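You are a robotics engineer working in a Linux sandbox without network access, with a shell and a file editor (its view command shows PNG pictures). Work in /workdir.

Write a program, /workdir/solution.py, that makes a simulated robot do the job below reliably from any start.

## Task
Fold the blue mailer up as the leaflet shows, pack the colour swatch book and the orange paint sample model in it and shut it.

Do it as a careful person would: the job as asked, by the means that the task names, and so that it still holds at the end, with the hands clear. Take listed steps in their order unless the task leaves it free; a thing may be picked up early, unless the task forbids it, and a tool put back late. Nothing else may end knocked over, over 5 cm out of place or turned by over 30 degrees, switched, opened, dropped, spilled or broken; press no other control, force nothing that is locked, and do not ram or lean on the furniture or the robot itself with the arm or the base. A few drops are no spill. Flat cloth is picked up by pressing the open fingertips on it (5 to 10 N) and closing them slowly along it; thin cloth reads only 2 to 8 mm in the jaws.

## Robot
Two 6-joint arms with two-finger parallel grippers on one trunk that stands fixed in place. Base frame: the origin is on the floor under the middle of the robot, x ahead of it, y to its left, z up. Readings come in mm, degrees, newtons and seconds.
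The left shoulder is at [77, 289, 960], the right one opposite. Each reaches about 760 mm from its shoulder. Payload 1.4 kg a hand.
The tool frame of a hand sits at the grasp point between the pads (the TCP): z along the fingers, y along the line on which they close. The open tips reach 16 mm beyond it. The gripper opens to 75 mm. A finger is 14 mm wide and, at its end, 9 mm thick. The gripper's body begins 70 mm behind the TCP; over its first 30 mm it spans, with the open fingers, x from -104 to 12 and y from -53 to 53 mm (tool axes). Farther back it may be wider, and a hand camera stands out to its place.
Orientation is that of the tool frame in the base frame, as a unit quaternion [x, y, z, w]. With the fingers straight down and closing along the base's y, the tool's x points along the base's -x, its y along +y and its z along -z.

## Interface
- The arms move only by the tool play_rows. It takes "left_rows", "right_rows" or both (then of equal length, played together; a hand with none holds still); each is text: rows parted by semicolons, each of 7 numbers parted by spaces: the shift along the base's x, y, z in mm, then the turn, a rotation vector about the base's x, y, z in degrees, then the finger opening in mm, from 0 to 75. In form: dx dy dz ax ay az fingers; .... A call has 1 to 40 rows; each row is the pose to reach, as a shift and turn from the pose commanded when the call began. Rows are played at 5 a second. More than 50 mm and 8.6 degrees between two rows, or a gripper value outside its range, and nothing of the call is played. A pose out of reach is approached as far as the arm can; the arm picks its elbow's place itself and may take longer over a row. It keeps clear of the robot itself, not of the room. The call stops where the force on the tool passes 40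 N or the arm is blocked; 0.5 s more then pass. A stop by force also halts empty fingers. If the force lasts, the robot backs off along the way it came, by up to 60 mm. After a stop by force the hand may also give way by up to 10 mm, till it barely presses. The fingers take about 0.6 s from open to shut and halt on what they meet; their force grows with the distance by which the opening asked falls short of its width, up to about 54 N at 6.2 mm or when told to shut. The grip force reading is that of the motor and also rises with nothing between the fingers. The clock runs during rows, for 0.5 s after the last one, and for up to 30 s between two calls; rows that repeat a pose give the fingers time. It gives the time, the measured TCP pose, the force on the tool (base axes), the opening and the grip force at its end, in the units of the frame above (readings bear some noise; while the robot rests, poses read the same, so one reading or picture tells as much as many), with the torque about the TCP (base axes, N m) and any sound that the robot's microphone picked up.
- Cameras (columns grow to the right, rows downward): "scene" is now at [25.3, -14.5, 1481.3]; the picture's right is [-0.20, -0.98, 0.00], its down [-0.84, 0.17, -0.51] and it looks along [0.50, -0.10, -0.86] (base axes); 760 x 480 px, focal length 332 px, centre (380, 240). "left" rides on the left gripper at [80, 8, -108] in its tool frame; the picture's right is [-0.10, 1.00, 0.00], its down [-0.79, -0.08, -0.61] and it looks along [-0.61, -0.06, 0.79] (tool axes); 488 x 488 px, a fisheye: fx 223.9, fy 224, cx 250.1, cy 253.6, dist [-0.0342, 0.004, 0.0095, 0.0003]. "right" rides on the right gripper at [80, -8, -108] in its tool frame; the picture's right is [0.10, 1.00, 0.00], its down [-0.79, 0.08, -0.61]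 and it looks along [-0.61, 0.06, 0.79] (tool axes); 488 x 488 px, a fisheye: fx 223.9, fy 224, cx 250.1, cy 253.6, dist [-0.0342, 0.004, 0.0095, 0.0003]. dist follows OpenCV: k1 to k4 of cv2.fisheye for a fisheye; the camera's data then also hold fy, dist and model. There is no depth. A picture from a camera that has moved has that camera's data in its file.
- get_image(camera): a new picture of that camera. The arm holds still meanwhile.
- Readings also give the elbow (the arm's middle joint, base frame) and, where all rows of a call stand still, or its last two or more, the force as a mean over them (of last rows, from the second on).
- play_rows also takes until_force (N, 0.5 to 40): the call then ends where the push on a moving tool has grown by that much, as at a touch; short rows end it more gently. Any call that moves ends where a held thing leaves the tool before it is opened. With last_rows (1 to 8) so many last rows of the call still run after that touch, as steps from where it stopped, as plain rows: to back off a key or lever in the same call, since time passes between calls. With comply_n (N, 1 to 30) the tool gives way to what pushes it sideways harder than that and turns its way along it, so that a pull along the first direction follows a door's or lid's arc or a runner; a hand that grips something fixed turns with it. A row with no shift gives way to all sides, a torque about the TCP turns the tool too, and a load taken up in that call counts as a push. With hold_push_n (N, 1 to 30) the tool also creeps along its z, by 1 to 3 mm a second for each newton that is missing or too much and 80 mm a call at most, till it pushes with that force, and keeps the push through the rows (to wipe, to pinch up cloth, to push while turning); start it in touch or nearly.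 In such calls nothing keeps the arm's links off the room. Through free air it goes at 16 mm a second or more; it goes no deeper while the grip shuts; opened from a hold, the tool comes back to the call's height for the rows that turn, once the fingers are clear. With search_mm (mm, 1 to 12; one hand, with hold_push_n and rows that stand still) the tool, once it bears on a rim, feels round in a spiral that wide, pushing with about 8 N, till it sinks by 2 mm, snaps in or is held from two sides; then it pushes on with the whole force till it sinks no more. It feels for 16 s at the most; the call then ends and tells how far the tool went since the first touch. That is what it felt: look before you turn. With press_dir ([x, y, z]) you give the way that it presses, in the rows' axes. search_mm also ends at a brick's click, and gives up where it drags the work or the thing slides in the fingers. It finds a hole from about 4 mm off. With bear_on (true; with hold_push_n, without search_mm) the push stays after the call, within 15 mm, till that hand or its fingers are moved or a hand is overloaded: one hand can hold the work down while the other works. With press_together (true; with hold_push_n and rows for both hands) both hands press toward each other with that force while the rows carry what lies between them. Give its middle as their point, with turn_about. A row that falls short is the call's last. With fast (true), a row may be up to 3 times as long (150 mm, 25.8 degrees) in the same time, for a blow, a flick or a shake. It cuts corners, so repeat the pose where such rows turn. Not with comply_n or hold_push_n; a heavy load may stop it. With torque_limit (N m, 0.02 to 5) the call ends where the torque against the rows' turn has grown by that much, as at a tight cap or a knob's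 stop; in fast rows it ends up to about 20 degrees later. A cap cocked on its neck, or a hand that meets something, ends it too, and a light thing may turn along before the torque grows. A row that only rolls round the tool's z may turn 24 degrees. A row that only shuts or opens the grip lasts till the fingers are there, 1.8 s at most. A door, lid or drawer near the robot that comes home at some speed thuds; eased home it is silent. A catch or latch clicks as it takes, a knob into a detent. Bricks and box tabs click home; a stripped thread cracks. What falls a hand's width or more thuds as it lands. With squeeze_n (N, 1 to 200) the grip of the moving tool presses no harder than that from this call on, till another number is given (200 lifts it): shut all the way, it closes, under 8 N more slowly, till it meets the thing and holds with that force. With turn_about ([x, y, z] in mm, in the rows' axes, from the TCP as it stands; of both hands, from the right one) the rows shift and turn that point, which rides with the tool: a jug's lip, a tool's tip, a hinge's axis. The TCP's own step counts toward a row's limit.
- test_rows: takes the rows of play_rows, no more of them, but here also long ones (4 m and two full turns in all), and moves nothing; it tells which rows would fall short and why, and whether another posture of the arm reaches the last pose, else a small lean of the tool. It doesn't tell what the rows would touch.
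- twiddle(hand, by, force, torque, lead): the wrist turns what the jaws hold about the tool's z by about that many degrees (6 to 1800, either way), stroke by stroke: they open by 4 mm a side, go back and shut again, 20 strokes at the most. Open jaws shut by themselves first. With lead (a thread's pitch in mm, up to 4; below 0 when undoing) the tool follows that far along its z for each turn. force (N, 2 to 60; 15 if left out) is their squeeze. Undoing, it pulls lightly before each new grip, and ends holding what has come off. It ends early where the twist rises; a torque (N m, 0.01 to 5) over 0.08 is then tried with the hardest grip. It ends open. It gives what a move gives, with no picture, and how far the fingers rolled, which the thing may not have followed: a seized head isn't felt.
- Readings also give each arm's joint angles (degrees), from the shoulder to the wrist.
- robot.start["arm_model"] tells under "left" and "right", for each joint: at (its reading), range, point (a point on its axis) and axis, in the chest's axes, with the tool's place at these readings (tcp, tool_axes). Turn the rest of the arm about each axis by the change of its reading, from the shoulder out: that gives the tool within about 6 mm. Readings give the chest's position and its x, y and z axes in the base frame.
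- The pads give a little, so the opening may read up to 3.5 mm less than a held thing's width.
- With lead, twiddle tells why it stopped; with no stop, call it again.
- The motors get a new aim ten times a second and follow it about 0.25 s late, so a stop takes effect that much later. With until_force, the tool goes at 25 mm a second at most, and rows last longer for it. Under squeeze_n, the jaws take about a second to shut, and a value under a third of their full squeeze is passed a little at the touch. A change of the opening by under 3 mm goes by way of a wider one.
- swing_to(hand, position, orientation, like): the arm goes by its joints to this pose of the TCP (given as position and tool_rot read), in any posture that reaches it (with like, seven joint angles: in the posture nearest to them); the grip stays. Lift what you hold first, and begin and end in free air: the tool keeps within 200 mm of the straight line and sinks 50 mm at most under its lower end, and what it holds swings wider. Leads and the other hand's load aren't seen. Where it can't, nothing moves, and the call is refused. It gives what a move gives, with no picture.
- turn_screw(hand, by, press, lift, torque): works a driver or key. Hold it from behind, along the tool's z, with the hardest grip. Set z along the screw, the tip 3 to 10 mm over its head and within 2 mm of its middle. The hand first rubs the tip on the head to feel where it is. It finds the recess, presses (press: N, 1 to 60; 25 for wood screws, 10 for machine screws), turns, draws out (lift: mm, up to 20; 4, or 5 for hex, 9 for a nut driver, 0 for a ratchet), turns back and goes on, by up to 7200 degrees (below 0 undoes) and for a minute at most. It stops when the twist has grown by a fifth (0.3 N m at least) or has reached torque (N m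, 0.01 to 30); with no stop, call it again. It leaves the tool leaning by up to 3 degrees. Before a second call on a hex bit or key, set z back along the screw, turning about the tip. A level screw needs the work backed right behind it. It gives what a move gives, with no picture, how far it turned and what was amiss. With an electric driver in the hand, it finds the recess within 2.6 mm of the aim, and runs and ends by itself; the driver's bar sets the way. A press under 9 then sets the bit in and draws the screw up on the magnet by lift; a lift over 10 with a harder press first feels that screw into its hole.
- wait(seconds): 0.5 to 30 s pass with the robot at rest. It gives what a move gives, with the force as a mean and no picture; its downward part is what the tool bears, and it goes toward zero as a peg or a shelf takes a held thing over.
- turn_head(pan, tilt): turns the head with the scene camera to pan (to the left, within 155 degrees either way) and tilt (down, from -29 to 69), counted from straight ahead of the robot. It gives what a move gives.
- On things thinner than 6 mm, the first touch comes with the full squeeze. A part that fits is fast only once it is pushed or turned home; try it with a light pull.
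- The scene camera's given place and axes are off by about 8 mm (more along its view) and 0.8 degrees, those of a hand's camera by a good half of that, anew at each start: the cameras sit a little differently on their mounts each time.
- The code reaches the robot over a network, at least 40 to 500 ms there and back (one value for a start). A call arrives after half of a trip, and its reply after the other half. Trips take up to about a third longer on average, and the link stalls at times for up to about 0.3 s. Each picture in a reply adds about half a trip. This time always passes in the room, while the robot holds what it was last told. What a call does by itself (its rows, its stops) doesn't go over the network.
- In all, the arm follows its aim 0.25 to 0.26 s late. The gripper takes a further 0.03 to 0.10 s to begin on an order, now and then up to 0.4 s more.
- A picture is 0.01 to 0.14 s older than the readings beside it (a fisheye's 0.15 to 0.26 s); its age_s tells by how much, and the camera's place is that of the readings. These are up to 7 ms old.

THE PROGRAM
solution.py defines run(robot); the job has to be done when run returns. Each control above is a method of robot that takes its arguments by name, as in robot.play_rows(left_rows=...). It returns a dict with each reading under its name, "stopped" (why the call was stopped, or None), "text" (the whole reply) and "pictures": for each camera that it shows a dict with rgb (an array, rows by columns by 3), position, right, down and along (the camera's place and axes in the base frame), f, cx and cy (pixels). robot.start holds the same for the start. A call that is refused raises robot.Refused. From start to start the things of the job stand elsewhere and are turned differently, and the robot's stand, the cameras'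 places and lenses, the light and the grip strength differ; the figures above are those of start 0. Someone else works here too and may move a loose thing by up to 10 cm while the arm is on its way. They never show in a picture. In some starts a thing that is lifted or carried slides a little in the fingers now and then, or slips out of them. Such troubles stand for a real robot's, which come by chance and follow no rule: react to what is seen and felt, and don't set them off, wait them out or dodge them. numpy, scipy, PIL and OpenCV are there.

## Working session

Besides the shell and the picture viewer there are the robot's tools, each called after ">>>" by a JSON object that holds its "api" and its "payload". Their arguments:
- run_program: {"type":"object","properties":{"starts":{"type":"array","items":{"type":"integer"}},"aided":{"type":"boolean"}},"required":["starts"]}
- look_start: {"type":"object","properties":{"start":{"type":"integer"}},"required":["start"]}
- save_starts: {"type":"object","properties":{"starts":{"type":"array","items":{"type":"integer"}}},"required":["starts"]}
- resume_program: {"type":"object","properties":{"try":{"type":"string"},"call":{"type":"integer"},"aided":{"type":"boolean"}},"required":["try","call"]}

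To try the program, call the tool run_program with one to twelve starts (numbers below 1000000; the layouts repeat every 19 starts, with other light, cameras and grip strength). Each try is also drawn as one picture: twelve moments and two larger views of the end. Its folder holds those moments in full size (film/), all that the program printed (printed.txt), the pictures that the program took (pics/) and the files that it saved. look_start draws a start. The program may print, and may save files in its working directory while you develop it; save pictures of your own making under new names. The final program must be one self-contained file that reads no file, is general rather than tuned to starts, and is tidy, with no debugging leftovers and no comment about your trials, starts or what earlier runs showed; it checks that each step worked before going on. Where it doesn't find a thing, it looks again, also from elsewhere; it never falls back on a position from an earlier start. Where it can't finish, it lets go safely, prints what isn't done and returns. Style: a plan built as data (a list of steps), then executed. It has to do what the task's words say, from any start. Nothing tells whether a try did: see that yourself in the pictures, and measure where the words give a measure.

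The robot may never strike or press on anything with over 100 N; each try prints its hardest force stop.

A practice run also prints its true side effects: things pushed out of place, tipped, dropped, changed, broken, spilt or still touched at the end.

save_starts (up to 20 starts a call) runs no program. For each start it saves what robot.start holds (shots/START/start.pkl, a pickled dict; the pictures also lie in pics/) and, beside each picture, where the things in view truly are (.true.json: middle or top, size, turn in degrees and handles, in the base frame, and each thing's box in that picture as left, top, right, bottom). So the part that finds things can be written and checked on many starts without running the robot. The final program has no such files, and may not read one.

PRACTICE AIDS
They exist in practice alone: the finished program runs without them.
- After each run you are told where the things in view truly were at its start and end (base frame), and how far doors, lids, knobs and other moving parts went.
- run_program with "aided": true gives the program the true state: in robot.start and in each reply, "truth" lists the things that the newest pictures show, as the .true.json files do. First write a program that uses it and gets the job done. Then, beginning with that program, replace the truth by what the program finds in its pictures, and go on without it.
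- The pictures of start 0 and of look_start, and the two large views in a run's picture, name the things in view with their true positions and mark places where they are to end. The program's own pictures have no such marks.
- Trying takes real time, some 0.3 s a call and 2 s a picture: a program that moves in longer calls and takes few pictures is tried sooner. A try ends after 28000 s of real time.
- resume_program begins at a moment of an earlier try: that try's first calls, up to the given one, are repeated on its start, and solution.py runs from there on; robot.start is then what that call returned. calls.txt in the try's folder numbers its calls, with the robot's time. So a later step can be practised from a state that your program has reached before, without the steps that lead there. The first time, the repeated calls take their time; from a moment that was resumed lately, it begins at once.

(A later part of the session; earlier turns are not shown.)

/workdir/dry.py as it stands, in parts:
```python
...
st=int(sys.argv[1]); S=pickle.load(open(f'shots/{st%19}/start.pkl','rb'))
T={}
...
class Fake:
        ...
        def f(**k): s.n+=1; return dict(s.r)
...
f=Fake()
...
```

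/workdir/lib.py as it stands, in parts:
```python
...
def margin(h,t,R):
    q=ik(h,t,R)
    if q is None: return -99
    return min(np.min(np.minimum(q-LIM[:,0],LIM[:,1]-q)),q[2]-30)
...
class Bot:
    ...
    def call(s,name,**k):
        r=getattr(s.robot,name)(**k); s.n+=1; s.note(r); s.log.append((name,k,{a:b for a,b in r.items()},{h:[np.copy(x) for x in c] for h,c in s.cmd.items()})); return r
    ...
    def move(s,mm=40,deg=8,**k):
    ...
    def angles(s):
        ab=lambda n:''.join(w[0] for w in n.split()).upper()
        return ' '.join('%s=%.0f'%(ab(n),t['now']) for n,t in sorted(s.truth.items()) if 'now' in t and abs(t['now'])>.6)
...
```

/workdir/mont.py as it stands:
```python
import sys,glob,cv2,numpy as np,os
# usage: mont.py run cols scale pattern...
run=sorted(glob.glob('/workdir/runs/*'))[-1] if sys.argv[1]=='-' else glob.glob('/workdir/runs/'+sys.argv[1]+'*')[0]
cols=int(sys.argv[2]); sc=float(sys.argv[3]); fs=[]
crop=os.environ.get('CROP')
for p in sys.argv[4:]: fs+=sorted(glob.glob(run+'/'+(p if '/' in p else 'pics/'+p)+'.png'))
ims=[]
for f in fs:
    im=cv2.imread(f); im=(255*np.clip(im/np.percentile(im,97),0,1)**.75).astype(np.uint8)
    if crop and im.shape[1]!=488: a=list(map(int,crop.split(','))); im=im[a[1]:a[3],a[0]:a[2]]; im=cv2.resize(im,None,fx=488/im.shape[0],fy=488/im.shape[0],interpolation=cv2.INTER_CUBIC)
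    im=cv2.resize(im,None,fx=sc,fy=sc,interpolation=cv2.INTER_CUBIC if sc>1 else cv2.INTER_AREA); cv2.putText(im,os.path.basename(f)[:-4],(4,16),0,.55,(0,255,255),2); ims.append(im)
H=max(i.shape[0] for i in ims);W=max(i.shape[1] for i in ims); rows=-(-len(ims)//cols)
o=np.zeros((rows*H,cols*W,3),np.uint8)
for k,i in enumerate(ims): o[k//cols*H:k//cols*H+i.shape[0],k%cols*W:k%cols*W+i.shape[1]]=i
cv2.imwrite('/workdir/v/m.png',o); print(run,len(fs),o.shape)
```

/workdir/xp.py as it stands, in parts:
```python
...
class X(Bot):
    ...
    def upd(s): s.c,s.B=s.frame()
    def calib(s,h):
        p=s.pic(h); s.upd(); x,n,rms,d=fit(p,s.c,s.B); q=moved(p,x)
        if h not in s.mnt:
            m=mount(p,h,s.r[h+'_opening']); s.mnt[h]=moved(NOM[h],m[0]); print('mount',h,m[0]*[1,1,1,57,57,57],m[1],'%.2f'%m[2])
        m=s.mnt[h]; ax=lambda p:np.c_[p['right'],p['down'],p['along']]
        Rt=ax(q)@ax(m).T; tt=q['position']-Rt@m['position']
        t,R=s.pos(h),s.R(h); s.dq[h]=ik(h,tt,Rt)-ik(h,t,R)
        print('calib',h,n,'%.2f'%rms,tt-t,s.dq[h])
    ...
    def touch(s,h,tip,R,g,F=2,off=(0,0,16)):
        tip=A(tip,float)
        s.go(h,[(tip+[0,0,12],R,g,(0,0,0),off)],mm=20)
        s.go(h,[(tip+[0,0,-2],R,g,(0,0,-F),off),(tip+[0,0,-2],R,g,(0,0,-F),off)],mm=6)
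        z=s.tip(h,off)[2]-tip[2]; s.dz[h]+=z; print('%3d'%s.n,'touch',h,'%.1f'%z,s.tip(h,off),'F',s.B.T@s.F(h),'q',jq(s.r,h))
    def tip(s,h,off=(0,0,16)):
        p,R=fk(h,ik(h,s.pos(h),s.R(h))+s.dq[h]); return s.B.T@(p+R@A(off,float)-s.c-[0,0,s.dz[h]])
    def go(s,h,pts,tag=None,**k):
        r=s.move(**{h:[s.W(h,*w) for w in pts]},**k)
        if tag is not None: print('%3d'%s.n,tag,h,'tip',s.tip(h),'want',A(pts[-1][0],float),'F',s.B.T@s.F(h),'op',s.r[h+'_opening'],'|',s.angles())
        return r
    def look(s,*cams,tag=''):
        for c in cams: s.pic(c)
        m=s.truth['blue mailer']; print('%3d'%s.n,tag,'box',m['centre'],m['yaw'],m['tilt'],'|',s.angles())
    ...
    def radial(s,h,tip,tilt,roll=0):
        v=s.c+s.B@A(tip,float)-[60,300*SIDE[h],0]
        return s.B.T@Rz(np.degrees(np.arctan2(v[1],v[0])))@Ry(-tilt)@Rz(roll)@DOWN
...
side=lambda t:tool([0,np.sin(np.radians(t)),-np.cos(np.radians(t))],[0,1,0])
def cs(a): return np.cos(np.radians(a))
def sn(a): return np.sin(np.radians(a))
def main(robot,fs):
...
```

```bash
cd /workdir && cat >> xp.py <<'EOF'
def _ang(s,n): return s.truth[n]['now']
X.ang=_ang
def _st(s,tag,h=L,off=(0,0,16)):
    m=s.truth['blue mailer']; f=lambda v:' '.join('%.0f'%x for x in v)
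    print(s.n,tag,'tip',f(s.tip(h,off)),'F',f(s.B.T@s.F(h)),'op %.0f'%s.r[h+'_opening'],'box',f(s.B.T@(A(m['centre'])-s.c)),'t%d'%m['tilt'],'|',s.angles())
X.st=_st
EOF
cat > solution.py <<'EOF'
import sys; sys.path.insert(0,'/workdir')
from xp import *
def two(b):
    H=b.radial(R,[40,0,0],45)
    sd=lambda t:side(t)@Rz(180)
    o=(6,0,16)
    b.move(right=[([330,-300,930],DOWN,75)])
    b.go(L,[([-65,-120,60],sd(5),75)]); b.calib(L)
    b.go(R,[([140,0,70],H,75)]); b.calib(R)
    b.touch(R,[45,0,2.5],H,0,off=o)
    b.go(R,[([45,0,2.5],H,0,(0,0,-20),o)],tag='hold')
    x=-60
    b.touch(L,[x,-120,0],sd(5),0)
    for t,g,N in [(25,40,5),(10,40,5),(5,0,5),(25,40,10),(10,40,10),(5,0,10),(40,40,10)]:
        b.upd(); S=sd(t); f=(0,g/2 if g else -2.5,16)
        b.go(L,[([x,-120,15],S,g,Z,f)]*2); b.go(L,[([x,-118,0],S,g,(0,0,-2),f)]*2,mm=6); b.st('down %s'%[t,g,N],off=f)
        b.go(L,[([x,-112,0],S,g,(0,N,-2),f)]*2,mm=8); b.st('push',off=f)
        for a in (5,15,30):
            b.go(L,[([x,-51.5-61*cs(a),61*sn(a)],S,g,(0,N,1.5),f)],mm=5); b.st('up',off=f)
            if b.ang('front wall')<a/3 and a>5: break
        else:
            b.look(L); break
        b.go(L,[([x,-125,30],S,g,Z,f)])
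    b.go(L,[([x,-130,30],S,g,Z,f)]); b.st('free')
    if b.ang('front wall')>5:
        S=sd(5)
        b.go(L,[([x,-125,20],S,0),([x,-122,3],S,0)],mm=10)
        for y,z in [(-100,4),(-80,12),(-62,30),(-50,46),(-36,44),(-24,38),(-12,26)]:
            b.go(L,[([x,y,z],S,0)]*2,mm=6); b.st('over')
            b.go(L,[([x,-115,z],S,0)],mm=10); b.st('back')
        b.call('wait',seconds=15); b.st('wait')
def one(b):
    x=40; sf=lambda t:side(t)@Rz(180)
    b.go(L,[([x,-80,60],sf(0),75)]); b.calib(L)
    b.touch(L,[x,-43,2.5],sf(2),75,off=(0,-37.5,16))
    P=lambda y,t,g,F:([x,y,2.5],sf(t),g,(0,0,-F),(0,-g/2,16))
    for F,g0,g1,n in [(12,66,56,5),(20,66,56,5),(12,66,54,12),(12,63,63,5),(20,64,52,3)]:
        b.upd(); b.go(L,[([x,-80,15],sf(2),75)]*2)
        b.go(L,[P(-42,2,75,2),P(-42,2,75,F),P(-42,2,75,F)],mm=10); b.st('press %s'%[F,g0,g1,n])
        b.go(L,[P(-44,2,70,F),P(-46,2,g0,F),P(-46,2,g0,F)]+[P(-46,2-27*i/n,g0+(g1-g0)*i/n,F) for i in range(1,n+1)],deg=8.5); b.st('lift')
        if b.ang('front wall')>10: break
        b.go(L,[([x,-80,35],sf(-10),75)])
    else: return
    b.look(L)
    b.go(L,[P(-46,t,g,5) for t,g in [(-30,48),(-30,40),(-25,30),(-18,20),(-10,10),(0,0),(0,0)]]); b.st('pinch')
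    G=lambda a,g,d=30:([x,-51.5-d*cs(a),1.5+d*sn(a)],sf(90-a),g)
    for a in (90,110,130,145):
        b.go(L,[G(90,50),G(90,50),G(90,0),G(90,0),G(90,0)],squeeze_n=20); b.st('grip')
        b.go(L,[G(k,0) for k in range(90,a+1,5)]+[G(a,0)]); b.st('over%d'%a)
        b.go(L,[G(k,min(75,(a-k)*3+10)) for k in range(a,89,-5)]+[G(90,75)]*4); b.st('open')
    b.call('wait',seconds=15); b.look(L)
def run(robot): main(robot,{5:two,27:one})
EOF
for s in 5 27; do python3 dry.py $s 2>&1 | tail -3; done
```

```text
call 52 left margin 10 [329.2 287.8 790.7] [-18.4  10.8 165.3 -30.8  68.7  62.3]
call 53 left margin 9 [324.4 289.1 790.7] [-19.3  10.2 166.1 -30.8  68.2  61.5]
dry ok 53 calls 84 s
dry ok 24 calls 38 s
```

>>> {"api": "run_program", "payload": {"starts": [5,27], "aided": true}}

```text
start 5: the program ran to its end; ended at 82 s after 53 calls; force stops 0; side effects: sample box is still touched; picture: runs/014_start5/film.png
truly, at the start (base frame, mm): blue mailer middle [428.0, 197.0, 741.0], turned -106.0 degrees; colour swatch book middle [508.0, -290.0, 752.0], turned -148.0 degrees; blue mailer inside top [432.0, 196.0, 743.0], turned -106.0 degrees; orange paint sample model middle [466.0, -227.0, 753.0], turned -143.0 degrees; blue mailer front wall middle [350.0, 219.0, 741.0], turned to 0.0 degrees (shut 90.0, open 0.0); blue mailer right front ear middle [321.0, 116.0, 741.0], turned to -0.0 degrees (shut 90.0, open 0.0); blue mailer right outer wall middle [395.0, 82.0, 741.0], turned to -0.0 degrees (shut 90.0, open 0.0); blue mailer left front ear middle [380.0, 322.0, 741.0], turned to -0.0 degrees (shut 90.0, open 0.0); blue mailer right wall top middle [386.0, 50.0, 741.0], turned to -0.0 degrees (shut 90.0, open 0.0); blue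 mailer back wall middle [507.0, 174.0, 741.0], turned to -0.0 degrees (shut 90.0, open 0.0); blue mailer left outer wall middle [461.0, 311.0, 741.0], turned to -0.0 degrees (shut 90.0, open 0.0); blue mailer right inner wall middle [377.0, 18.0, 741.0], turned to -0.0 degrees (shut 90.0, open 0.0); blue mailer right back ear middle [476.0, 71.0, 741.0], turned to 0.0 degrees (shut 90.0, open 0.0); blue mailer left wall top middle [470.0, 344.0, 741.0], turned to -0.0 degrees (shut 90.0, open 0.0); blue mailer left back ear middle [535.0, 278.0, 741.0], turned to 0.0 degrees (shut 90.0, open 0.0); blue mailer left inner wall middle [480.0, 375.0, 741.0], turned to -0.0 degrees (shut 90.0, open 0.0)
truly, at the end (base frame, mm): blue mailer middle [473.0, 163.0, 741.0], turned -141.0 degrees; colour swatch book middle [508.0, -290.0, 752.0], turned -148.0 degrees; blue mailer inside top [475.0, 160.0, 743.0], turned -141.0 degrees; blue mailer right outer wall middle [381.0, 87.0, 742.0], turned to 0.0 degrees (shut 90.0, open 0.0); blue mailer right front ear middle [338.0, 157.0, 742.0], turned to 0.0 degrees (shut 90.0, open 0.0); blue mailer left front ear middle [504.0, 293.0, 742.0], turned to 0.0 degrees (shut 90.0, open 0.0); blue mailer front wall middle [421.0, 226.0, 742.0], turned to 0.0 degrees (shut 90.0, open 0.0); blue mailer right wall top middle [354.0, 66.0, 742.0], turned to 0.0 degrees (shut 90.0, open 0.0); blue mailer right back ear middle [441.0, 32.0, 742.0], turned to 0.1 degrees (shut 90.0, open 0.0); blue mailer back wall middle [525.0, 99.0, 742.0], turned to 0.0 degrees (shut 90.0, open 0.0); blue mailer right inner wall middle [329.0, 45.0, 742.0], turned to 0.0 degrees (shut 90.0, open 0.0); blue mailer left outer wall middle [564.0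, 238.0, 742.0], turned to 0.0 degrees (shut 90.0, open 0.0); blue mailer left wall top middle [591.0, 260.0, 742.0], turned to 0.0 degrees (shut 90.0, open 0.0); blue mailer left inner wall middle [616.0, 281.0, 742.0], turned to 0.0 degrees (shut 90.0, open 0.0); blue mailer right lid wing middle [499.0, -26.0, 742.0], turned to 0.0 degrees (shut 90.0, open 0.0); blue mailer lid middle [576.0, 37.0, 742.0], turned to -0.0 degrees (shut 90.0, open 0.0)
truly, parts that move: blue mailer front wall turns from 90 (shut) to 0 (open) degrees: 0 at the start, 0 to 1.1 on the way, 0 at the end; blue mailer right front ear turns from 90 (shut) to 0 (open) degrees: -0 at the start, -0 to -0 on the way, 0 at the end; blue mailer right outer wall turns from 90 (shut) to 0 (open) degrees: -0 at the start, -0 to 0.1 on the way, 0 at the end; blue mailer left front ear turns from 90 (shut) to 0 (open) degrees: -0 at the start, -0 to -0 on the way, 0 at the end; blue mailer right wall top turns from 90 (shut) to 0 (open) degrees: -0 at the start, -0 to -0 on the way, 0 at the end; blue mailer back wall turns from 90 (shut) to 0 (open) degrees: -0 at the start, -0 to -0 on the way, 0 at the end; blue mailer left outer wall turns from 90 (shut) to 0 (open) degrees: -0 at the start, -0 to -0 on the way, 0 at the end; blue mailer right inner wall turns from 90 (shut) to 0 (open) degrees: -0 at the start, -0 to -0 on the way, 0 at the end

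start 27: the program ran to its end; ended at 84 s after 27 calls; force stops 0; side effects: none; picture: runs/014_start27/film.png
truly, at the start (base frame, mm): blue mailer middle [421.0, 258.0, 741.0], turned -178.0 degrees; colour swatch book middle [315.0, -107.0, 752.0], turned 8.0 degrees; blue mailer inside top [421.0, 254.0, 743.0], turned -178.0 degrees; orange paint sample model middle [328.0, -182.0, 753.0], turned 13.0 degrees; white sample tray middle [321.0, -143.0, 745.0], turned 10.0 degrees; blue mailer right outer wall middle [302.0, 255.0, 741.0], turned to -0.0 degrees (shut 90.0, open 0.0); blue mailer right wall top middle [268.0, 254.0, 741.0], turned to -0.0 degrees (shut 90.0, open 0.0); blue mailer right back ear middle [316.0, 174.0, 741.0], turned to 0.0 degrees (shut 90.0, open 0.0); blue mailer right inner wall middle [235.0, 252.0, 741.0], turned to -0.0 degrees (shut 90.0, open 0.0); blue mailer right lid wing middle [327.0, 93.0, 741.0], turned to 0.0 degrees (shut 90.0, open 0.0); blue mailer right front ear middle [311.0, 336.0, 741.0], turned to -0.0 degrees (shut 90.0, open 0.0); blue mailer tuck flap middle [428.0, 19.0, 741.0], turned to -0.0 degrees (shut 90.0, open 0.0); blue mailer back wall middle [423.0, 176.0, 741.0], turned to -0.0 degrees (shut 90.0, open 0.0); blue mailer front wall middle [418.0, 340.0, 741.0], turned to 0.0 degrees (shut 90.0, open 0.0); blue mailer lid middle [426.0, 96.0, 741.0], turned to -0.0 degrees (shut 90.0, open 0.0); blue mailer left back ear middle [531.0, 181.0, 741.0], turned to 0.0 degrees (shut 90.0, open 0.0)
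truly, at the end (base frame, mm): blue mailer middle [419.0, 250.0, 742.0], turned -178.0 degrees; colour swatch book middle [315.0, -107.0, 752.0], turned 8.0 degrees; blue mailer inside top [419.0, 246.0, 743.0], turned -178.0 degrees; orange paint sample model middle [328.0, -182.0, 753.0], turned 13.0 degrees; blue mailer front wall middle [416.0, 331.0, 745.0], turned to 7.4 degrees (shut 90.0, open 0.0); blue mailer right front ear middle [308.0, 326.0, 745.0], turned to 0.0 degrees (shut 90.0, open 0.0); blue mailer right outer wall middle [300.0, 245.0, 742.0], turned to 0.4 degrees (shut 90.0, open 0.0); blue mailer right wall top middle [266.0, 244.0, 742.0], turned to -0.0 degrees (shut 90.0, open 0.0); blue mailer left front ear middle [523.0, 335.0, 745.0], turned to 0.0 degrees (shut 90.0, open 0.0); blue mailer back wall middle [423.0, 168.0, 741.0], turned to -0.0 degrees (shut 90.0, open 0.0); blue mailer right back ear middle [315.0, 165.0, 742.0], turned to 0.1 degrees (shut 90.0, open 0.0); blue mailer right inner wall middle [233.0, 242.0, 742.0], turned to -0.0 degrees (shut 90.0, open 0.0); blue mailer left outer wall middle [538.0, 255.0, 742.0], turned to 0.1 degrees (shut 90.0, open 0.0); blue mailer left wall top middle [572.0, 257.0, 742.0], turned to -0.1 degrees (shut 90.0, open 0.0); blue mailer left back ear middle [530.0, 174.0, 742.0], turned to 0.0 degrees (shut 90.0, open 0.0); blue mailer lid middle [426.0, 88.0, 742.0], turned to 0.0 degrees (shut 90.0, open 0.0)
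truly, parts that move: blue mailer right outer wall turns from 90 (shut) to 0 (open) degrees: -0 at the start, -0 to 0.6 on the way, 0.4 at the end; blue mailer right wall top turns from 90 (shut) to 0 (open) degrees: -0 at the start, -0 to -0 on the way, -0 at the end; blue mailer right back ear turns from 90 (shut) to 0 (open) degrees: 0 at the start, 0 to 0.1 on the way, 0.1 at the end; blue mailer right inner wall turns from 90 (shut) to 0 (open) degrees: -0 at the start, -0 to -0 on the way, -0 at the end; blue mailer right lid wing turns from 90 (shut) to 0 (open) degrees: 0 at the start, 0 to 0 on the way, 0 at the end; blue mailer right front ear turns from 90 (shut) to 0 (open) degrees: -0 at the start, -0 to -0 on the way, 0 at the end; blue mailer tuck flap turns from 90 (shut) to 0 (open) degrees: -0 at the start, -0 to -0 on the way, -0 at the end; blue mailer back wall turns from 90 (shut) to 0 (open) degrees: -0 at the start, -0.4 to 0.1 on the way, -0 at the end
```

```bash
cd /workdir; for r in $(ls -d runs/* | tail -2); do echo $r; cut -c1-150 $r/log.txt | sed 's/want \[[^]]*\]//; s/  */ /g' | head -70; done
```

```text
runs/014_start27
mount left [-0.6 -0.2 1.4 0. 0.2 0.2] 79 0.12
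calib left 226 0.40 [ 2.1 -1.2 0.4] [ 0.6 0.7 -1.2 0.9 1.8 4.2]
 4 touch left -0.3 [ 39.7 -43.7 2.5] F [ 1.2 -0.1 2.8] q [ -7.6 36.4 110.9 32. 86.6 -9.1]
6 press [12, 66, 56, 5] tip 38 -82 0 F 2 1 10 op 75 box 0 0 1 t0 | 
7 lift tip 38 -72 15 F 1 -2 10 op 56 box -0 -1 1 t0 | 
10 press [20, 66, 56, 5] tip 39 -82 -0 F 2 0 18 op 75 box 0 0 1 t0 | 
11 lift tip 40 -75 14 F 1 -3 19 op 58 box 0 0 1 t0 | FW=29
 12 box [421.0, 257.0, 741.0] -178.0 0 | FW=29
13 pinch tip 37 -57 3 F -1 -2 5 op 0 box 0 3 3 t2 | FW=6
14 grip tip 42 -53 31 F 0 0 -1 op 0 box 0 2 2 t0 | FW=7
15 over90 tip 42 -53 31 F -0 0 -0 op 0 box 0 2 2 t0 | FW=7
16 open tip 42 -53 31 F -0 0 -1 op 75 box 0 2 2 t0 | FW=7
17 grip tip 42 -53 31 F -0 0 -1 op 0 box 0 2 2 t0 | FW=7
18 over110 tip 40 -42 31 F 0 -2 0 op 0 box 0 2 2 t0 | FW=7
19 open tip 40 -52 30 F -0 0 0 op 75 box 0 2 2 t0 | FW=7
20 grip tip 40 -51 30 F -0 0 -0 op 0 box 0 2 2 t0 | FW=7
21 over130 tip 40 -32 25 F 1 -0 0 op 0 box 0 2 2 t0 | FW=7
22 open tip 41 -51 31 F -1 0 -0 op 75 box 0 2 2 t0 | FW=7
23 grip tip 42 -51 32 F -0 -0 -0 op 0 box 0 2 2 t0 | FW=7
24 over145 tip 39 -27 19 F 2 -2 1 op 0 box 0 2 2 t0 | FW=7
25 open tip 41 -52 30 F 0 0 -0 op 75 box 2 7 2 t0 | FW=7
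 27 box [419.0, 250.0, 742.0] -178.0 0 | FW=7
runs/014_start5
mount left [-4.8 3.1 5.7 0.2 0.3 -0. ] 79 0.19
calib left 129 0.24 [-1.7 -1.2 -0.2] [ 0.6 0.1 -0.3 0.6 0.5 -0.6]
mount right [ 0. -3.4 -3.3 -0.3 -0.1 -0.1] 78 0.19
calib right 243 0.34 [ 2.9 -4.3 -4.8] [ 0.2 0.7 -0.2 0.4 1.8 -1.9]
 7 touch right 3.0 [47.1 0.8 2.5] F [ 1.1 -0.2 3.1] q [51.5 52.5 88.8 -6.9 88. 1.6]
 stopped: stopped in row 4 (right hand): the arm was blocked (hand on something outside); the commanded pose is now the measured one
 8 hold right tip [40.7 3.6 8.6] F [0.9 0.5 1.1] op 0.0 | 
 10 touch left 0.5 [ -62.1 -120.6 0. ] F [ 0.3 -1.8 6.2] q [ -8. 22.2 137.3 15.5 88.1 66.8]
12 down [25, 40, 5] tip -60 -120 3 F -1 -4 10 op 40 box 3 10 1 t0 | FW=1
13 push tip -59 -118 4 F -2 -11 16 op 41 box 3 10 1 t0 | FW=1
14 up tip -73 -72 25 F -0 1 -2 op 40 box 3 10 1 t0 | FW=1
15 up tip -72 -69 37 F 1 -1 -0 op 40 box 3 10 1 t0 | FW=1
18 down [10, 40, 5] tip -61 -119 1 F -1 -1 3 op 40 box 0 0 1 t0 | FW=1
19 push tip -72 -72 10 F -1 1 -0 op 40 box 1 10 1 t0 | 
20 up tip -72 -66 19 F -1 1 -1 op 40 box 1 10 1 t0 | 
21 up tip -71 -66 29 F 1 2 -1 op 40 box 1 10 1 t0 | 
24 down [5, 0, 5] tip -59 -121 0 F 0 -1 1 op 0 box -1 -0 1 t0 | 
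25 push tip -71 -77 9 F 1 -1 0 op 0 box 3 16 1 t0 | FW=1
26 up tip -71 -72 17 F 1 0 1 op 0 box 3 16 1 t0 | FW=1
27 up tip -72 -70 28 F -1 1 -1 op 0 box 2 16 1 t0 | FW=1
30 down [25, 40, 10] tip -59 -120 3 F 1 -2 6 op 40 box 0 0 1 t0 | FW=1
31 push tip -78 -60 27 F 0 -0 0 op 40 box 0 0 1 t0 | FW=1
32 up tip -80 -52 38 F -1 1 0 op 40 box 0 0 1 t0 | FW=1
33 up tip -80 -51 48 F 0 0 -1 op 40 box 0 0 1 t0 | FW=1
36 down [10, 40, 10] tip -58 -121 1 F 0 -1 4 op 40 box 0 0 1 t0 | FW=1
37 push tip -81 -45 22 F 1 -1 1 op 40 box 0 6 1 t0 | 
38 up tip -81 -40 31 F -1 1 -1 op 40 box 0 6 1 t0 | 
39 up tip -80 -38 41 F -1 -1 -2 op 40 box 0 6 1 t0 | 
42 down [5, 0, 10] tip -60 -120 0 F 0 -1 2 op 0 box 0 0 1 t0 | 
43 push tip -79 -48 20 F -1 -1 0 op 0 box 4 12 1 t0 | FW=1
44 up tip -80 -43 30 F -1 1 -1 op 0 box 4 12 1 t0 | FW=1
45 up tip -79 -42 41 F -1 0 -1 op 0 box 4 12 1 t0 | FW=1
48 down [40, 40, 10] tip -60 -119 5 F 1 -3 6 op 40 box 1 -1 1 t0 | FW=1
49 push tip -65 -80 19 F 1 1 0 op 40 box 1 2 1 t0 | 
50 up tip -67 -73 32 F 1 -1 -0 op 40 box 1 2 1 t0 | 
51 up tip -67 -71 44 F -0 0 -1 op 40 box 1 2 1 t0 | 
53 free tip -62 -113 42 F -1 1 -0 op 40 box 1 2 1 t0 | 
```

```bash
cd /workdir && ls runs/014_start27/pics | grep png; python3 mont.py 014_start27 2 1.5 '01*left' '03*left' '02*left'; cat runs/014_start27/calls.txt | head -14
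```

```text
000_left.png
000_right.png
000_scene.png
002_left.png
015_left.png
037_left.png
/workdir/runs/014_start27 2 (732, 1464, 3)
1 1.9 s play_rows
2 2.2 s get_image
3 4.0 s play_rows
4 5.6 s play_rows
5 6.8 s play_rows
6 8.6 s play_rows
7 11.6 s play_rows
8 12.7 s play_rows
9 14.1 s play_rows
10 16.3 s play_rows
11 18.7 s play_rows
12 19.0 s get_image
13 21.8 s play_rows
14 27.0 s play_rows
```

View /workdir/v/m.png

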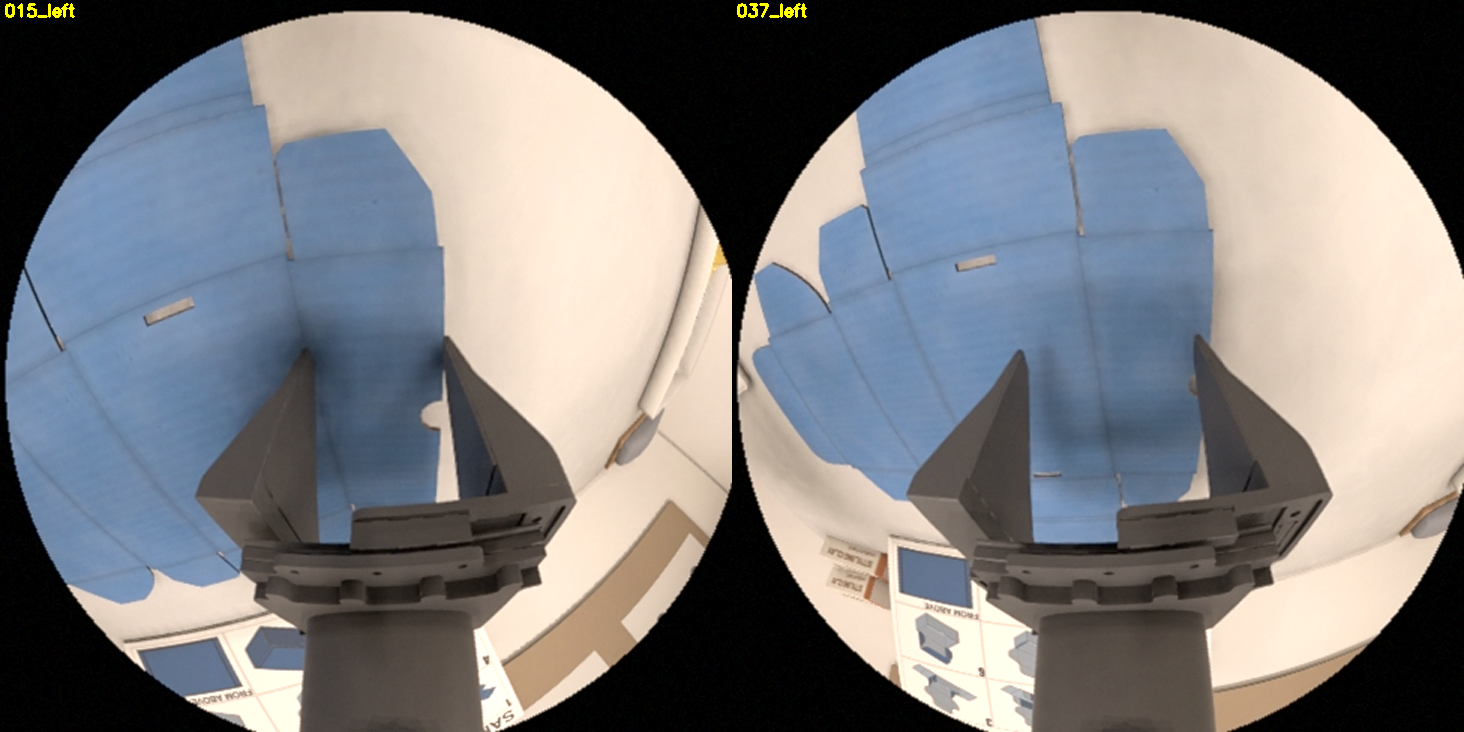

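```bash
cd /workdir && cat > solution.py <<'EOF'
import sys; sys.path.insert(0,'/workdir')
from xp import *
def one(b):
    x=40; sf=lambda t:side(t)@Rz(180); W='front wall'
    b.go(L,[([x,-80,60],sf(0),75)]); b.calib(L)
    b.touch(L,[x,-43,2.5],sf(2),75,off=(0,-37.5,16))
    P=lambda y,t,g,F:([x,y,2.5],sf(t),g,(0,0,-F),(0,-g/2,16))
    for F,g0,g1,n in [(20,66,56,5),(20,64,54,5),(20,66,56,5)]:
        b.upd(); b.go(L,[([x,-80,15],sf(2),75)]*2)
        b.go(L,[P(-42,2,75,2),P(-42,2,75,F),P(-42,2,75,F)],mm=10); b.st('press %s'%[F,g0,g1,n])
        b.go(L,[P(-44,2,70,F),P(-46,2,g0,F),P(-46,2,g0,F)]+[P(-46,2-27*i/n,g0+(g1-g0)*i/n,F) for i in range(1,n+1)],deg=8.5); b.st('lift')
        if b.ang(W)>10: break
        b.go(L,[([x,-80,35],sf(-10),75)])
    b.go(L,[P(-46,-45,g1,F)],deg=5); b.st('more')
    b.go(L,[P(-46,-45,g1,8),P(-44,-30,75,4),P(-44,-20,75,0),([x,-82,30],sf(0),75)],deg=5); b.st('released'); b.upd()
    G=lambda a,g,d=30,F=0:([x,-51.5-d*cs(a),1.5+d*sn(a)],sf(90-a),g,(0,0,-F))
    b.go(L,[([x,-95,45],sf(35),60),([x,-88,24],sf(40),50)]); b.st('around'); b.look(L)
    b.go(L,[G(50,30,32),G(50,15,30),G(50,0),G(50,0),G(50,0,30,2)]); b.st('pinch')
    a0=50
    for a in (70,90,110,125,145):
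        b.go(L,[G(k,0,30,2) for k in range(a0,a+1,5)]+[G(a,0,30,2)]); b.st('over%d'%a)
        b.go(L,[G(a,0),G(a-5,12),G(a-10,20),G(a-15,30),G(a-20,45),G(a-25,50),G(a-25,50)]); b.st('open')
        a0=int(round(b.ang(W)/5)*5); a0=max(a0,50); b.upd()
        if a in(110,145): b.call('wait',seconds=10); b.st('waited')
        b.go(L,[G(a0,50),G(a0,0),G(a0,0),G(a0,0,30,2)]); b.st('grip')
        if a==110:
            b.go(L,[G(k,0,30,2) for k in range(a0,a+1,5)]); b.call('wait',seconds=20); b.st('held long')
            b.go(L,[G(a,0),G(a-5,12),G(a-10,20),G(a-15,30),G(a-20,45),G(a-25,50),G(a-25,50)]); b.st('open'); b.upd()
            b.go(L,[G(a0,50),G(a0,0),G(a0,0),G(a0,0,30,2)]); b.st('grip')
    for a in (95,75,60):
        b.go(L,[G(k,0,30,0) for k in range(a0,a-1,-5)]+[G(a,0,30,0)]); b.st('back%d'%a); a0=a
    b.go(L,[G(a,0),G(a+5,12),G(a+10,20),G(a+15,30),G(a+20,45),G(a+25,50),G(a+25,50)]); b.st('open')
    b.look(L,'scene')
def run(robot): main(robot,{27:one})
EOF
for s in 27; do python3 dry.py $s 2>&1 | tail -3; done
```

```text
dry ok 48 calls 88 s
```

>>> {"api": "run_program", "payload": {"starts": [27], "aided": true}}

```text
start 27: the program ran to its end; ended at 94 s after 29 calls; force stops 0; side effects: sample box front is still touched; picture: runs/015_start27/film.png
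truly, at the start (base frame, mm): blue mailer middle [421.0, 258.0, 741.0], turned -178.0 degrees; colour swatch book middle [315.0, -107.0, 752.0], turned 8.0 degrees; blue mailer inside top [421.0, 254.0, 743.0], turned -178.0 degrees; orange paint sample model middle [328.0, -182.0, 753.0], turned 13.0 degrees; white sample tray middle [321.0, -143.0, 745.0], turned 10.0 degrees; blue mailer right outer wall middle [302.0, 255.0, 741.0], turned to -0.0 degrees (shut 90.0, open 0.0); blue mailer right wall top middle [268.0, 254.0, 741.0], turned to -0.0 degrees (shut 90.0, open 0.0); blue mailer right back ear middle [316.0, 174.0, 741.0], turned to 0.0 degrees (shut 90.0, open 0.0); blue mailer right inner wall middle [235.0, 252.0, 741.0], turned to -0.0 degrees (shut 90.0, open 0.0); blue mailer right lid wing middle [327.0, 93.0, 741.0], turned to 0.0 degrees (shut 90.0, open 0.0); blue mailer right front ear middle [311.0, 336.0, 741.0], turned to -0.0 degrees (shut 90.0, open 0.0); blue mailer tuck flap middle [428.0, 19.0, 741.0], turned to -0.0 degrees (shut 90.0, open 0.0); blue mailer back wall middle [423.0, 176.0, 741.0], turned to -0.0 degrees (shut 90.0, open 0.0); blue mailer front wall middle [418.0, 340.0, 741.0], turned to 0.0 degrees (shut 90.0, open 0.0); blue mailer lid middle [426.0, 96.0, 741.0], turned to -0.0 degrees (shut 90.0, open 0.0); blue mailer left back ear middle [531.0, 181.0, 741.0], turned to 0.0 degrees (shut 90.0, open 0.0)
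truly, at the end (base frame, mm): blue mailer middle [440.0, 150.0, 742.0], turned -165.0 degrees; colour swatch book middle [324.0, -136.0, 752.0], turned -5.0 degrees; blue mailer inside top [441.0, 146.0, 743.0], turned -165.0 degrees; orange paint sample model middle [320.0, -211.0, 753.0], turned 1.0 degrees; blue mailer front wall middle [424.0, 209.0, 770.0], turned to 70.6 degrees (shut 90.0, open 0.0); blue mailer right front ear middle [320.0, 181.0, 769.0], turned to 0.0 degrees (shut 90.0, open 0.0); blue mailer right outer wall middle [325.0, 119.0, 742.0], turned to 0.3 degrees (shut 90.0, open 0.0); blue mailer right wall top middle [292.0, 110.0, 742.0], turned to -0.0 degrees (shut 90.0, open 0.0); blue mailer left front ear middle [528.0, 237.0, 769.0], turned to 0.0 degrees (shut 90.0, open 0.0); blue mailer back wall middle [461.0, 70.0, 742.0], turned to -0.0 degrees (shut 90.0, open 0.0); blue mailer right inner wall middle [260.0, 101.0, 742.0], turned to -0.0 degrees (shut 90.0, open 0.0); blue mailer right back ear middle [357.0, 44.0, 742.0], turned to 0.3 degrees (shut 90.0, open 0.0); blue mailer left outer wall middle [555.0, 181.0, 742.0], turned to 0.0 degrees (shut 90.0, open 0.0); blue mailer left wall top middle [587.0, 189.0, 742.0], turned to -0.0 degrees (shut 90.0, open 0.0); blue mailer left back ear middle [565.0, 100.0, 742.0], turned to 0.0 degrees (shut 90.0, open 0.0); blue mailer lid middle [482.0, -7.0, 742.0], turned to 0.2 degrees (shut 90.0, open 0.0)
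truly, parts that move: blue mailer right outer wall turns from 90 (shut) to 0 (open) degrees: -0 at the start, -0 to 0.3 on the way, 0.3 at the end; blue mailer right wall top turns from 90 (shut) to 0 (open) degrees: -0 at the start, -0 to -0 on the way, -0 at the end; blue mailer right back ear turns from 90 (shut) to 0 (open) degrees: 0 at the start, 0 to 0.3 on the way, 0.3 at the end; blue mailer right inner wall turns from 90 (shut) to 0 (open) degrees: -0 at the start, -0 to -0 on the way, -0 at the end; blue mailer right lid wing turns from 90 (shut) to 0 (open) degrees: 0 at the start, 0 to 0.3 on the way, 0.3 at the end; blue mailer right front ear turns from 90 (shut) to 0 (open) degrees: -0 at the start, -0 to -0 on the way, 0 at the end; blue mailer tuck flap turns from 90 (shut) to 0 (open) degrees: -0 at the start, -0 to -0 on the way, -0 at the end; blue mailer back wall turns from 90 (shut) to 0 (open) degrees: -0 at the start, -0.1 to 0.7 on the way, -0 at the end
```

```bash
cd /workdir && cat > lg <<'EOF'
#!/bin/bash
# lg N [from] : logs of the last N runs
for r in $(ls -d /workdir/runs/* | tail -${1:-1}); do echo $r; cut -c1-190 $r/log.txt | sed 's/want \[[^]]*\]//; s/  */ /g' | tail -n +${2:-1}; done; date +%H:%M
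EOF
chmod +x lg; ./lg 1 4
```

```text
/workdir/runs/015_start27
6 press [20, 66, 56, 5] tip 39 -82 -0 F 1 0 17 op 75 box 0 0 1 t0 | 
7 lift tip 39 -75 14 F -1 -3 18 op 58 box -0 -1 1 t0 | FW=29
8 more tip 40 -66 22 F 1 -1 19 op 55 box -0 -1 1 t0 | FW=20
9 released tip 42 -81 28 F 1 1 0 op 75 box 1 -0 2 t0 | FW=20
10 around tip 39 -88 25 F 2 2 1 op 50 box 0 0 2 t0 | FW=20
 11 box [420.0, 258.0, 742.0] -178.0 0 | FW=20
12 pinch tip 40 -66 34 F -3 -3 4 op 2 box -0 27 1 t0 | FW=39
13 over70 tip 40 -53 45 F -3 -3 8 op 2 box -0 27 2 t0 | FW=56
14 open tip 40 -73 25 F 0 1 -0 op 50 box -1 36 2 t0 | FW=26
15 grip tip 41 -68 28 F 1 1 2 op 2 box 1 7 2 t0 | FW=48
16 over90 tip 40 -45 36 F 2 0 5 op 2 box 1 6 2 t0 | FW=87
17 open tip 40 -65 30 F 3 0 1 op 50 box -1 26 2 t0 | FW=43
18 grip tip 39 -70 23 F -0 1 2 op 2 box 1 -0 1 t0 | FW=50
19 over110 tip 42 -39 29 F 1 -0 2 op 2 box 1 -1 2 t1 | BW=1 FW=108
20 open tip 41 -54 29 F -2 1 -1 op 50 box -1 19 2 t0 | FW=54
21 waited tip 39 -75 29 F -1 0 -0 op 50 box 0 0 2 t0 | FW=54
22 grip tip 39 -69 27 F -1 -1 2 op 2 box 0 0 1 t0 | FW=56
24 held long tip 42 -39 30 F 1 -1 2 op 2 box -0 -1 1 t0 | FW=109
25 open tip 41 -54 29 F -1 -0 0 op 51 box -2 13 2 t0 | FW=64
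26 grip tip 40 -68 26 F 2 2 3 op 2 box 0 0 2 t0 | FW=55
27 over125 tip 41 -33 26 F 1 -1 2 op 2 box -4 -1 2 t0 | FW=124
28 open tip 41 -47 30 F -1 1 -1 op 50 box -5 19 2 t0 | FW=68
29 grip tip 41 -61 29 F -2 2 0 op 2 box -0 -4 2 t0 | FW=71
Traceback (most recent call last):
 File "/workdir/xp.py", line 53, in main
 try: f(b)
 ~^^^
 File "solution.py", line 21, in one
 b.go(L,[G(k,0,30,2) for k in range(a0,a+1,5)]+[G(a,0,30,2)]); b.st('over%d'%a)
 ~~~~^^^^^^^^^^^^^^^^^^^^^^^^^^^^^^^^^^^^^^^^^^^^^^^^^^^^^^^^
 File "/workdir/xp.py", line 32, in go
 r=s.move(**{h:[s.W(h,*w) for w in pts]},**k)
 ~~~^^^^^^
 File "/workdir/xp.py", line 21, in W
 if q is None or margin(h,p,R)<0: s.bad(h,tip,q)
 ~~~~~^^^^^^^^^
 File "/workdir/xp.py", line 39, in bad
 if getattr(s.robot,'dry',False) is not True: s.save(); raise SystemExit('reach %s'%(a,))
 ^^^^^^^^^^^^^^^^^^^^^^^^^^^^^^^^^
SystemExit: reach ('left', [40, np.float64(-32.216371709403816), np.float64(24.48133329356934)], array([ 30. , 70.4, 52.1, 88.2, 117. , 52.6]))
11:12
```

```bash
cd /workdir
cat >> xp.py <<'EOF'
class Cr:
    """one-handed work on a crease: s outward from the crease, z up, lean inward"""
    def __init__(s,b,name,pt,out,Lp,flip=None,h=L):
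        s.b,s.name,s.pt,s.u,s.Lp,s.h=b,name,A([*pt,0.]),A([*out,0.]),Lp,h
        s.Q=np.c_[np.cross(-s.u,[0,0,1]),-s.u,[0,0,1]]
        if flip is None: flip=max((0,1),key=lambda f:margin(h,b.c+b.B@s.pt+[0,0,16],b.B@s.Q@side(0)@Rz(180*f)+0)+(-.01*abs(ik(h,b.c+b.B@s.pt+[0,0,16],b.B@s.Q@side(0)@Rz(180*f))[5])))
        s.f=flip; s.sg=-1 if flip else 1
    def R(s,lean): return s.Q@side(-lean)@Rz(180*s.f)
    def P(s,d,z,lean,g,F=0,fin=0): return (s.pt+s.u*d+[0,0,z],s.R(lean),g,(0,0,-F),(0,s.sg*fin*g/2,16))
    def G(s,a,g,d=30,F=0): return s.P(d*cs(a),1.5+d*sn(a),a-90,g,F)
    def a(s): return sum(s.b.ang(n) for n in s.name) if isinstance(s.name,list) else s.b.ang(s.name)
    def lift(s,F=20,to=45):
        b=s.b; I=lambda d,t,g,F:s.P(-d,2.5,t,g,F,1); Lp=s.Lp; g=min(75,Lp+14)
        for k in range(3):
            b.upd(); b.go(s.h,[s.P(Lp/2-2,20,-2,g)]*2)
            b.go(s.h,[I(9.5,-2,g,2),I(9.5,-2,g,F),I(9.5,-2,g,F)],mm=10)
            b.go(s.h,[I(7.5,-2,Lp+9,F),I(5.5,-2,Lp+5,F),I(5.5,-2,Lp+5,F)]+[I(5.5,-2+5.4*i,Lp+5-2*i,F) for i in range(1,6)]+[I(5.5,to,Lp-5,F)],deg=8.5); b.st('lift')
            b.go(s.h,[I(5.5,to,Lp-5,8),I(6,to-15,g,4),I(6,to-25,g,0),s.P(Lp/2,30,0,75)],deg=5); b.st('released')
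            if s.a()>5: return
    def pinch(s,a0=45,d=None):
        b=s.b; b.upd(); a=s.a(); d=d or s.Lp-28; m=max(a,a0)
        E=lambda r,g,w=0:s.P(r*cs(a)-w*sn(a),max(1.5+r*sn(a)+w*cs(a),8),m-90,g)
        b.go(s.h,[s.P(s.Lp/2,75,0,50),E(s.Lp+12,40,6),E(d,34,6)]); b.go(s.h,[E(d,20,4),E(d+2,8,3),E(d+3,0,3),E(d+3,0,3)]); b.st('pinch'); s.at=m; s.d=d+3
    def turn(s,a,F=2):
        n=int(abs(a-s.at)/6)+1; s.b.go(s.h,[s.G(k,0,s.d,F) for k in np.linspace(s.at,a,n+1)[1:]]+[s.G(a,0,s.d,F)]); s.at=a; s.b.st('turn%d'%a)
    def rest(s,guess):
        b=s.b; n=int(abs(guess-s.at)/6)+1
        b.go(s.h,[s.G(k,0,s.d) for k in np.linspace(s.at,guess,n+1)[1:]]+[s.G(guess,40,s.d)]*4); s.at=guess; b.st('REST')
    def regrip(s):
        b=s.b; b.upd(); s.at=max(45,min(135,s.a())); b.go(s.h,[s.G(s.at,40,s.d),s.G(s.at,0,s.d)]+[s.G(s.at,0,s.d)]*2)
    def flat(s,to=178,F=15,hold=0):
        b=s.b; a=s.at; d=s.d; O=lambda a,lean,g,F:s.P(d*cs(a)+2*sn(a),1.5+d*sn(a)-2*cs(a),lean,g,F,-1)
        b.go(s.h,[O(a,a-90,0,3),O(a,a-95,12,6),O(a,a-105,24,8),O(a+3,a-115,32,8),O(a+6,0,38,8),O(a+10,-5,40,8)]); b.st('on top')
        b.go(s.h,[O(k,-5,40,10) for k in np.linspace(a+15,to,5)]+[O(to,-5,40,F)]*2); b.st('flat')
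        if hold: b.call('wait',seconds=hold)
        b.go(s.h,[O(k,-5,50,0) for k in np.linspace(to,100,8)]+[s.P(0,70,0,75)]); b.st('REST')
EOF
cat > solution.py <<'EOF'
import sys; sys.path.insert(0,'/workdir')
from xp import *
def first(b,c):
    b.go(L,[c.P(30,60,0,75)]); b.calib(L); p=c.P(-9,2.5,-2,75,0,1); b.touch(L,p[0],p[1],75,off=p[4])
def t1(b):
    c=Cr(b,'front wall',(40,-51.5),(0,-1),61); first(b,c); c.lift(); c.pinch()
    for T,g in [(0,68),(10,75),(30,80),(60,85),(120,90)]:
        c.turn(125)
        while T>0: b.call('wait',seconds=min(T,30)); T-=30
        b.st('held'); c.rest(g); c.regrip()
    c.rest(90); b.call('wait',seconds=30); b.st('later')
def t2(b):
    c=Cr(b,'front wall',(40,-51.5),(0,-1),61); first(b,c); c.lift(); c.pinch()
    for g in (68,70,72):
        c.turn(125); c.rest(g); c.regrip()
    c.turn(132); c.flat(); b.look(L); c.regrip(); c.turn(132); c.flat(hold=10); b.look(L)
    c.regrip(); c.turn(60); c.rest(85); c.regrip(); c.turn(40); c.rest(75); b.call('wait',seconds=30); b.st('later')
def t3(b):
    c=Cr(b,['left wall top','left inner wall'],(-152.5,25),(-1,0),61); first(b,c); b.look(L); c.lift(); c.pinch(); c.turn(90); c.rest(45); c.regrip()
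    c.turn(132); b.look(L); c.rest(60); c.regrip(); c.turn(132); c.flat(); b.look(L,'scene')
def run(robot): main(robot,{27:t1,46:t2,5:t3})
EOF
for s in 27 46 5; do python3 dry.py $s 2>&1 | tail -3; done
```

```text
dry ok 43 calls 84 s
dry ok 46 calls 101 s
    p,R=fk(h,ik(h,s.pos(h),s.R(h))+s.dq[h]); return s.B.T@(p+R@A(off,float)-s.c-[0,0,s.dz[h]])
             ~~~~~~~~~~~~~~~~~~~~~^~~~~~~~
TypeError: unsupported operand type(s) for +: 'NoneType' and 'float'
```

```bash
cd /workdir && python3 dry.py 5 2>&1 | head -12 | cut -c1-150
```

```text
call 18 left margin -99 [509.9 391.9 787.3] None
call 18 left margin -99 [512.4 400.5 775.4] None
call 18 left margin -99 [514.8 409.1 763.4] None
call 18 left margin -99 [517.3 417.8 751.5] None
call 18 left margin -99 [506.3 379.3 751.5] None
call 19 left margin -99 [506.3 379.3 751.5] None
call 19 left margin -99 [506.8 381.2 751.5] None
call 19 left margin -99 [507.1 382.2 751.5] None
call 19 left margin -99 [507.1 382.2 751.5] None
Traceback (most recent call last):
  File "/workdir/dry.py", line 33, in <module>
    with contextlib.redirect_stdout(io.StringIO()): solution.run(f)
```

```bash
cd /workdir && sed -i 's/5:t3}/2:t3,13:t3,7:t3}/' solution.py; for s in 2 13 7; do python3 dry.py $s 2>&1 | tail -2 | cut -c1-150; done
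```

```text
dry ok 32 calls 63 s
             ~~~~~~~~~~~~~~~~~~~~~^~~~~~~~
TypeError: unsupported operand type(s) for +: 'NoneType' and 'float'
                          ~~~~~~~^^^
KeyError: 'left wall top'
```

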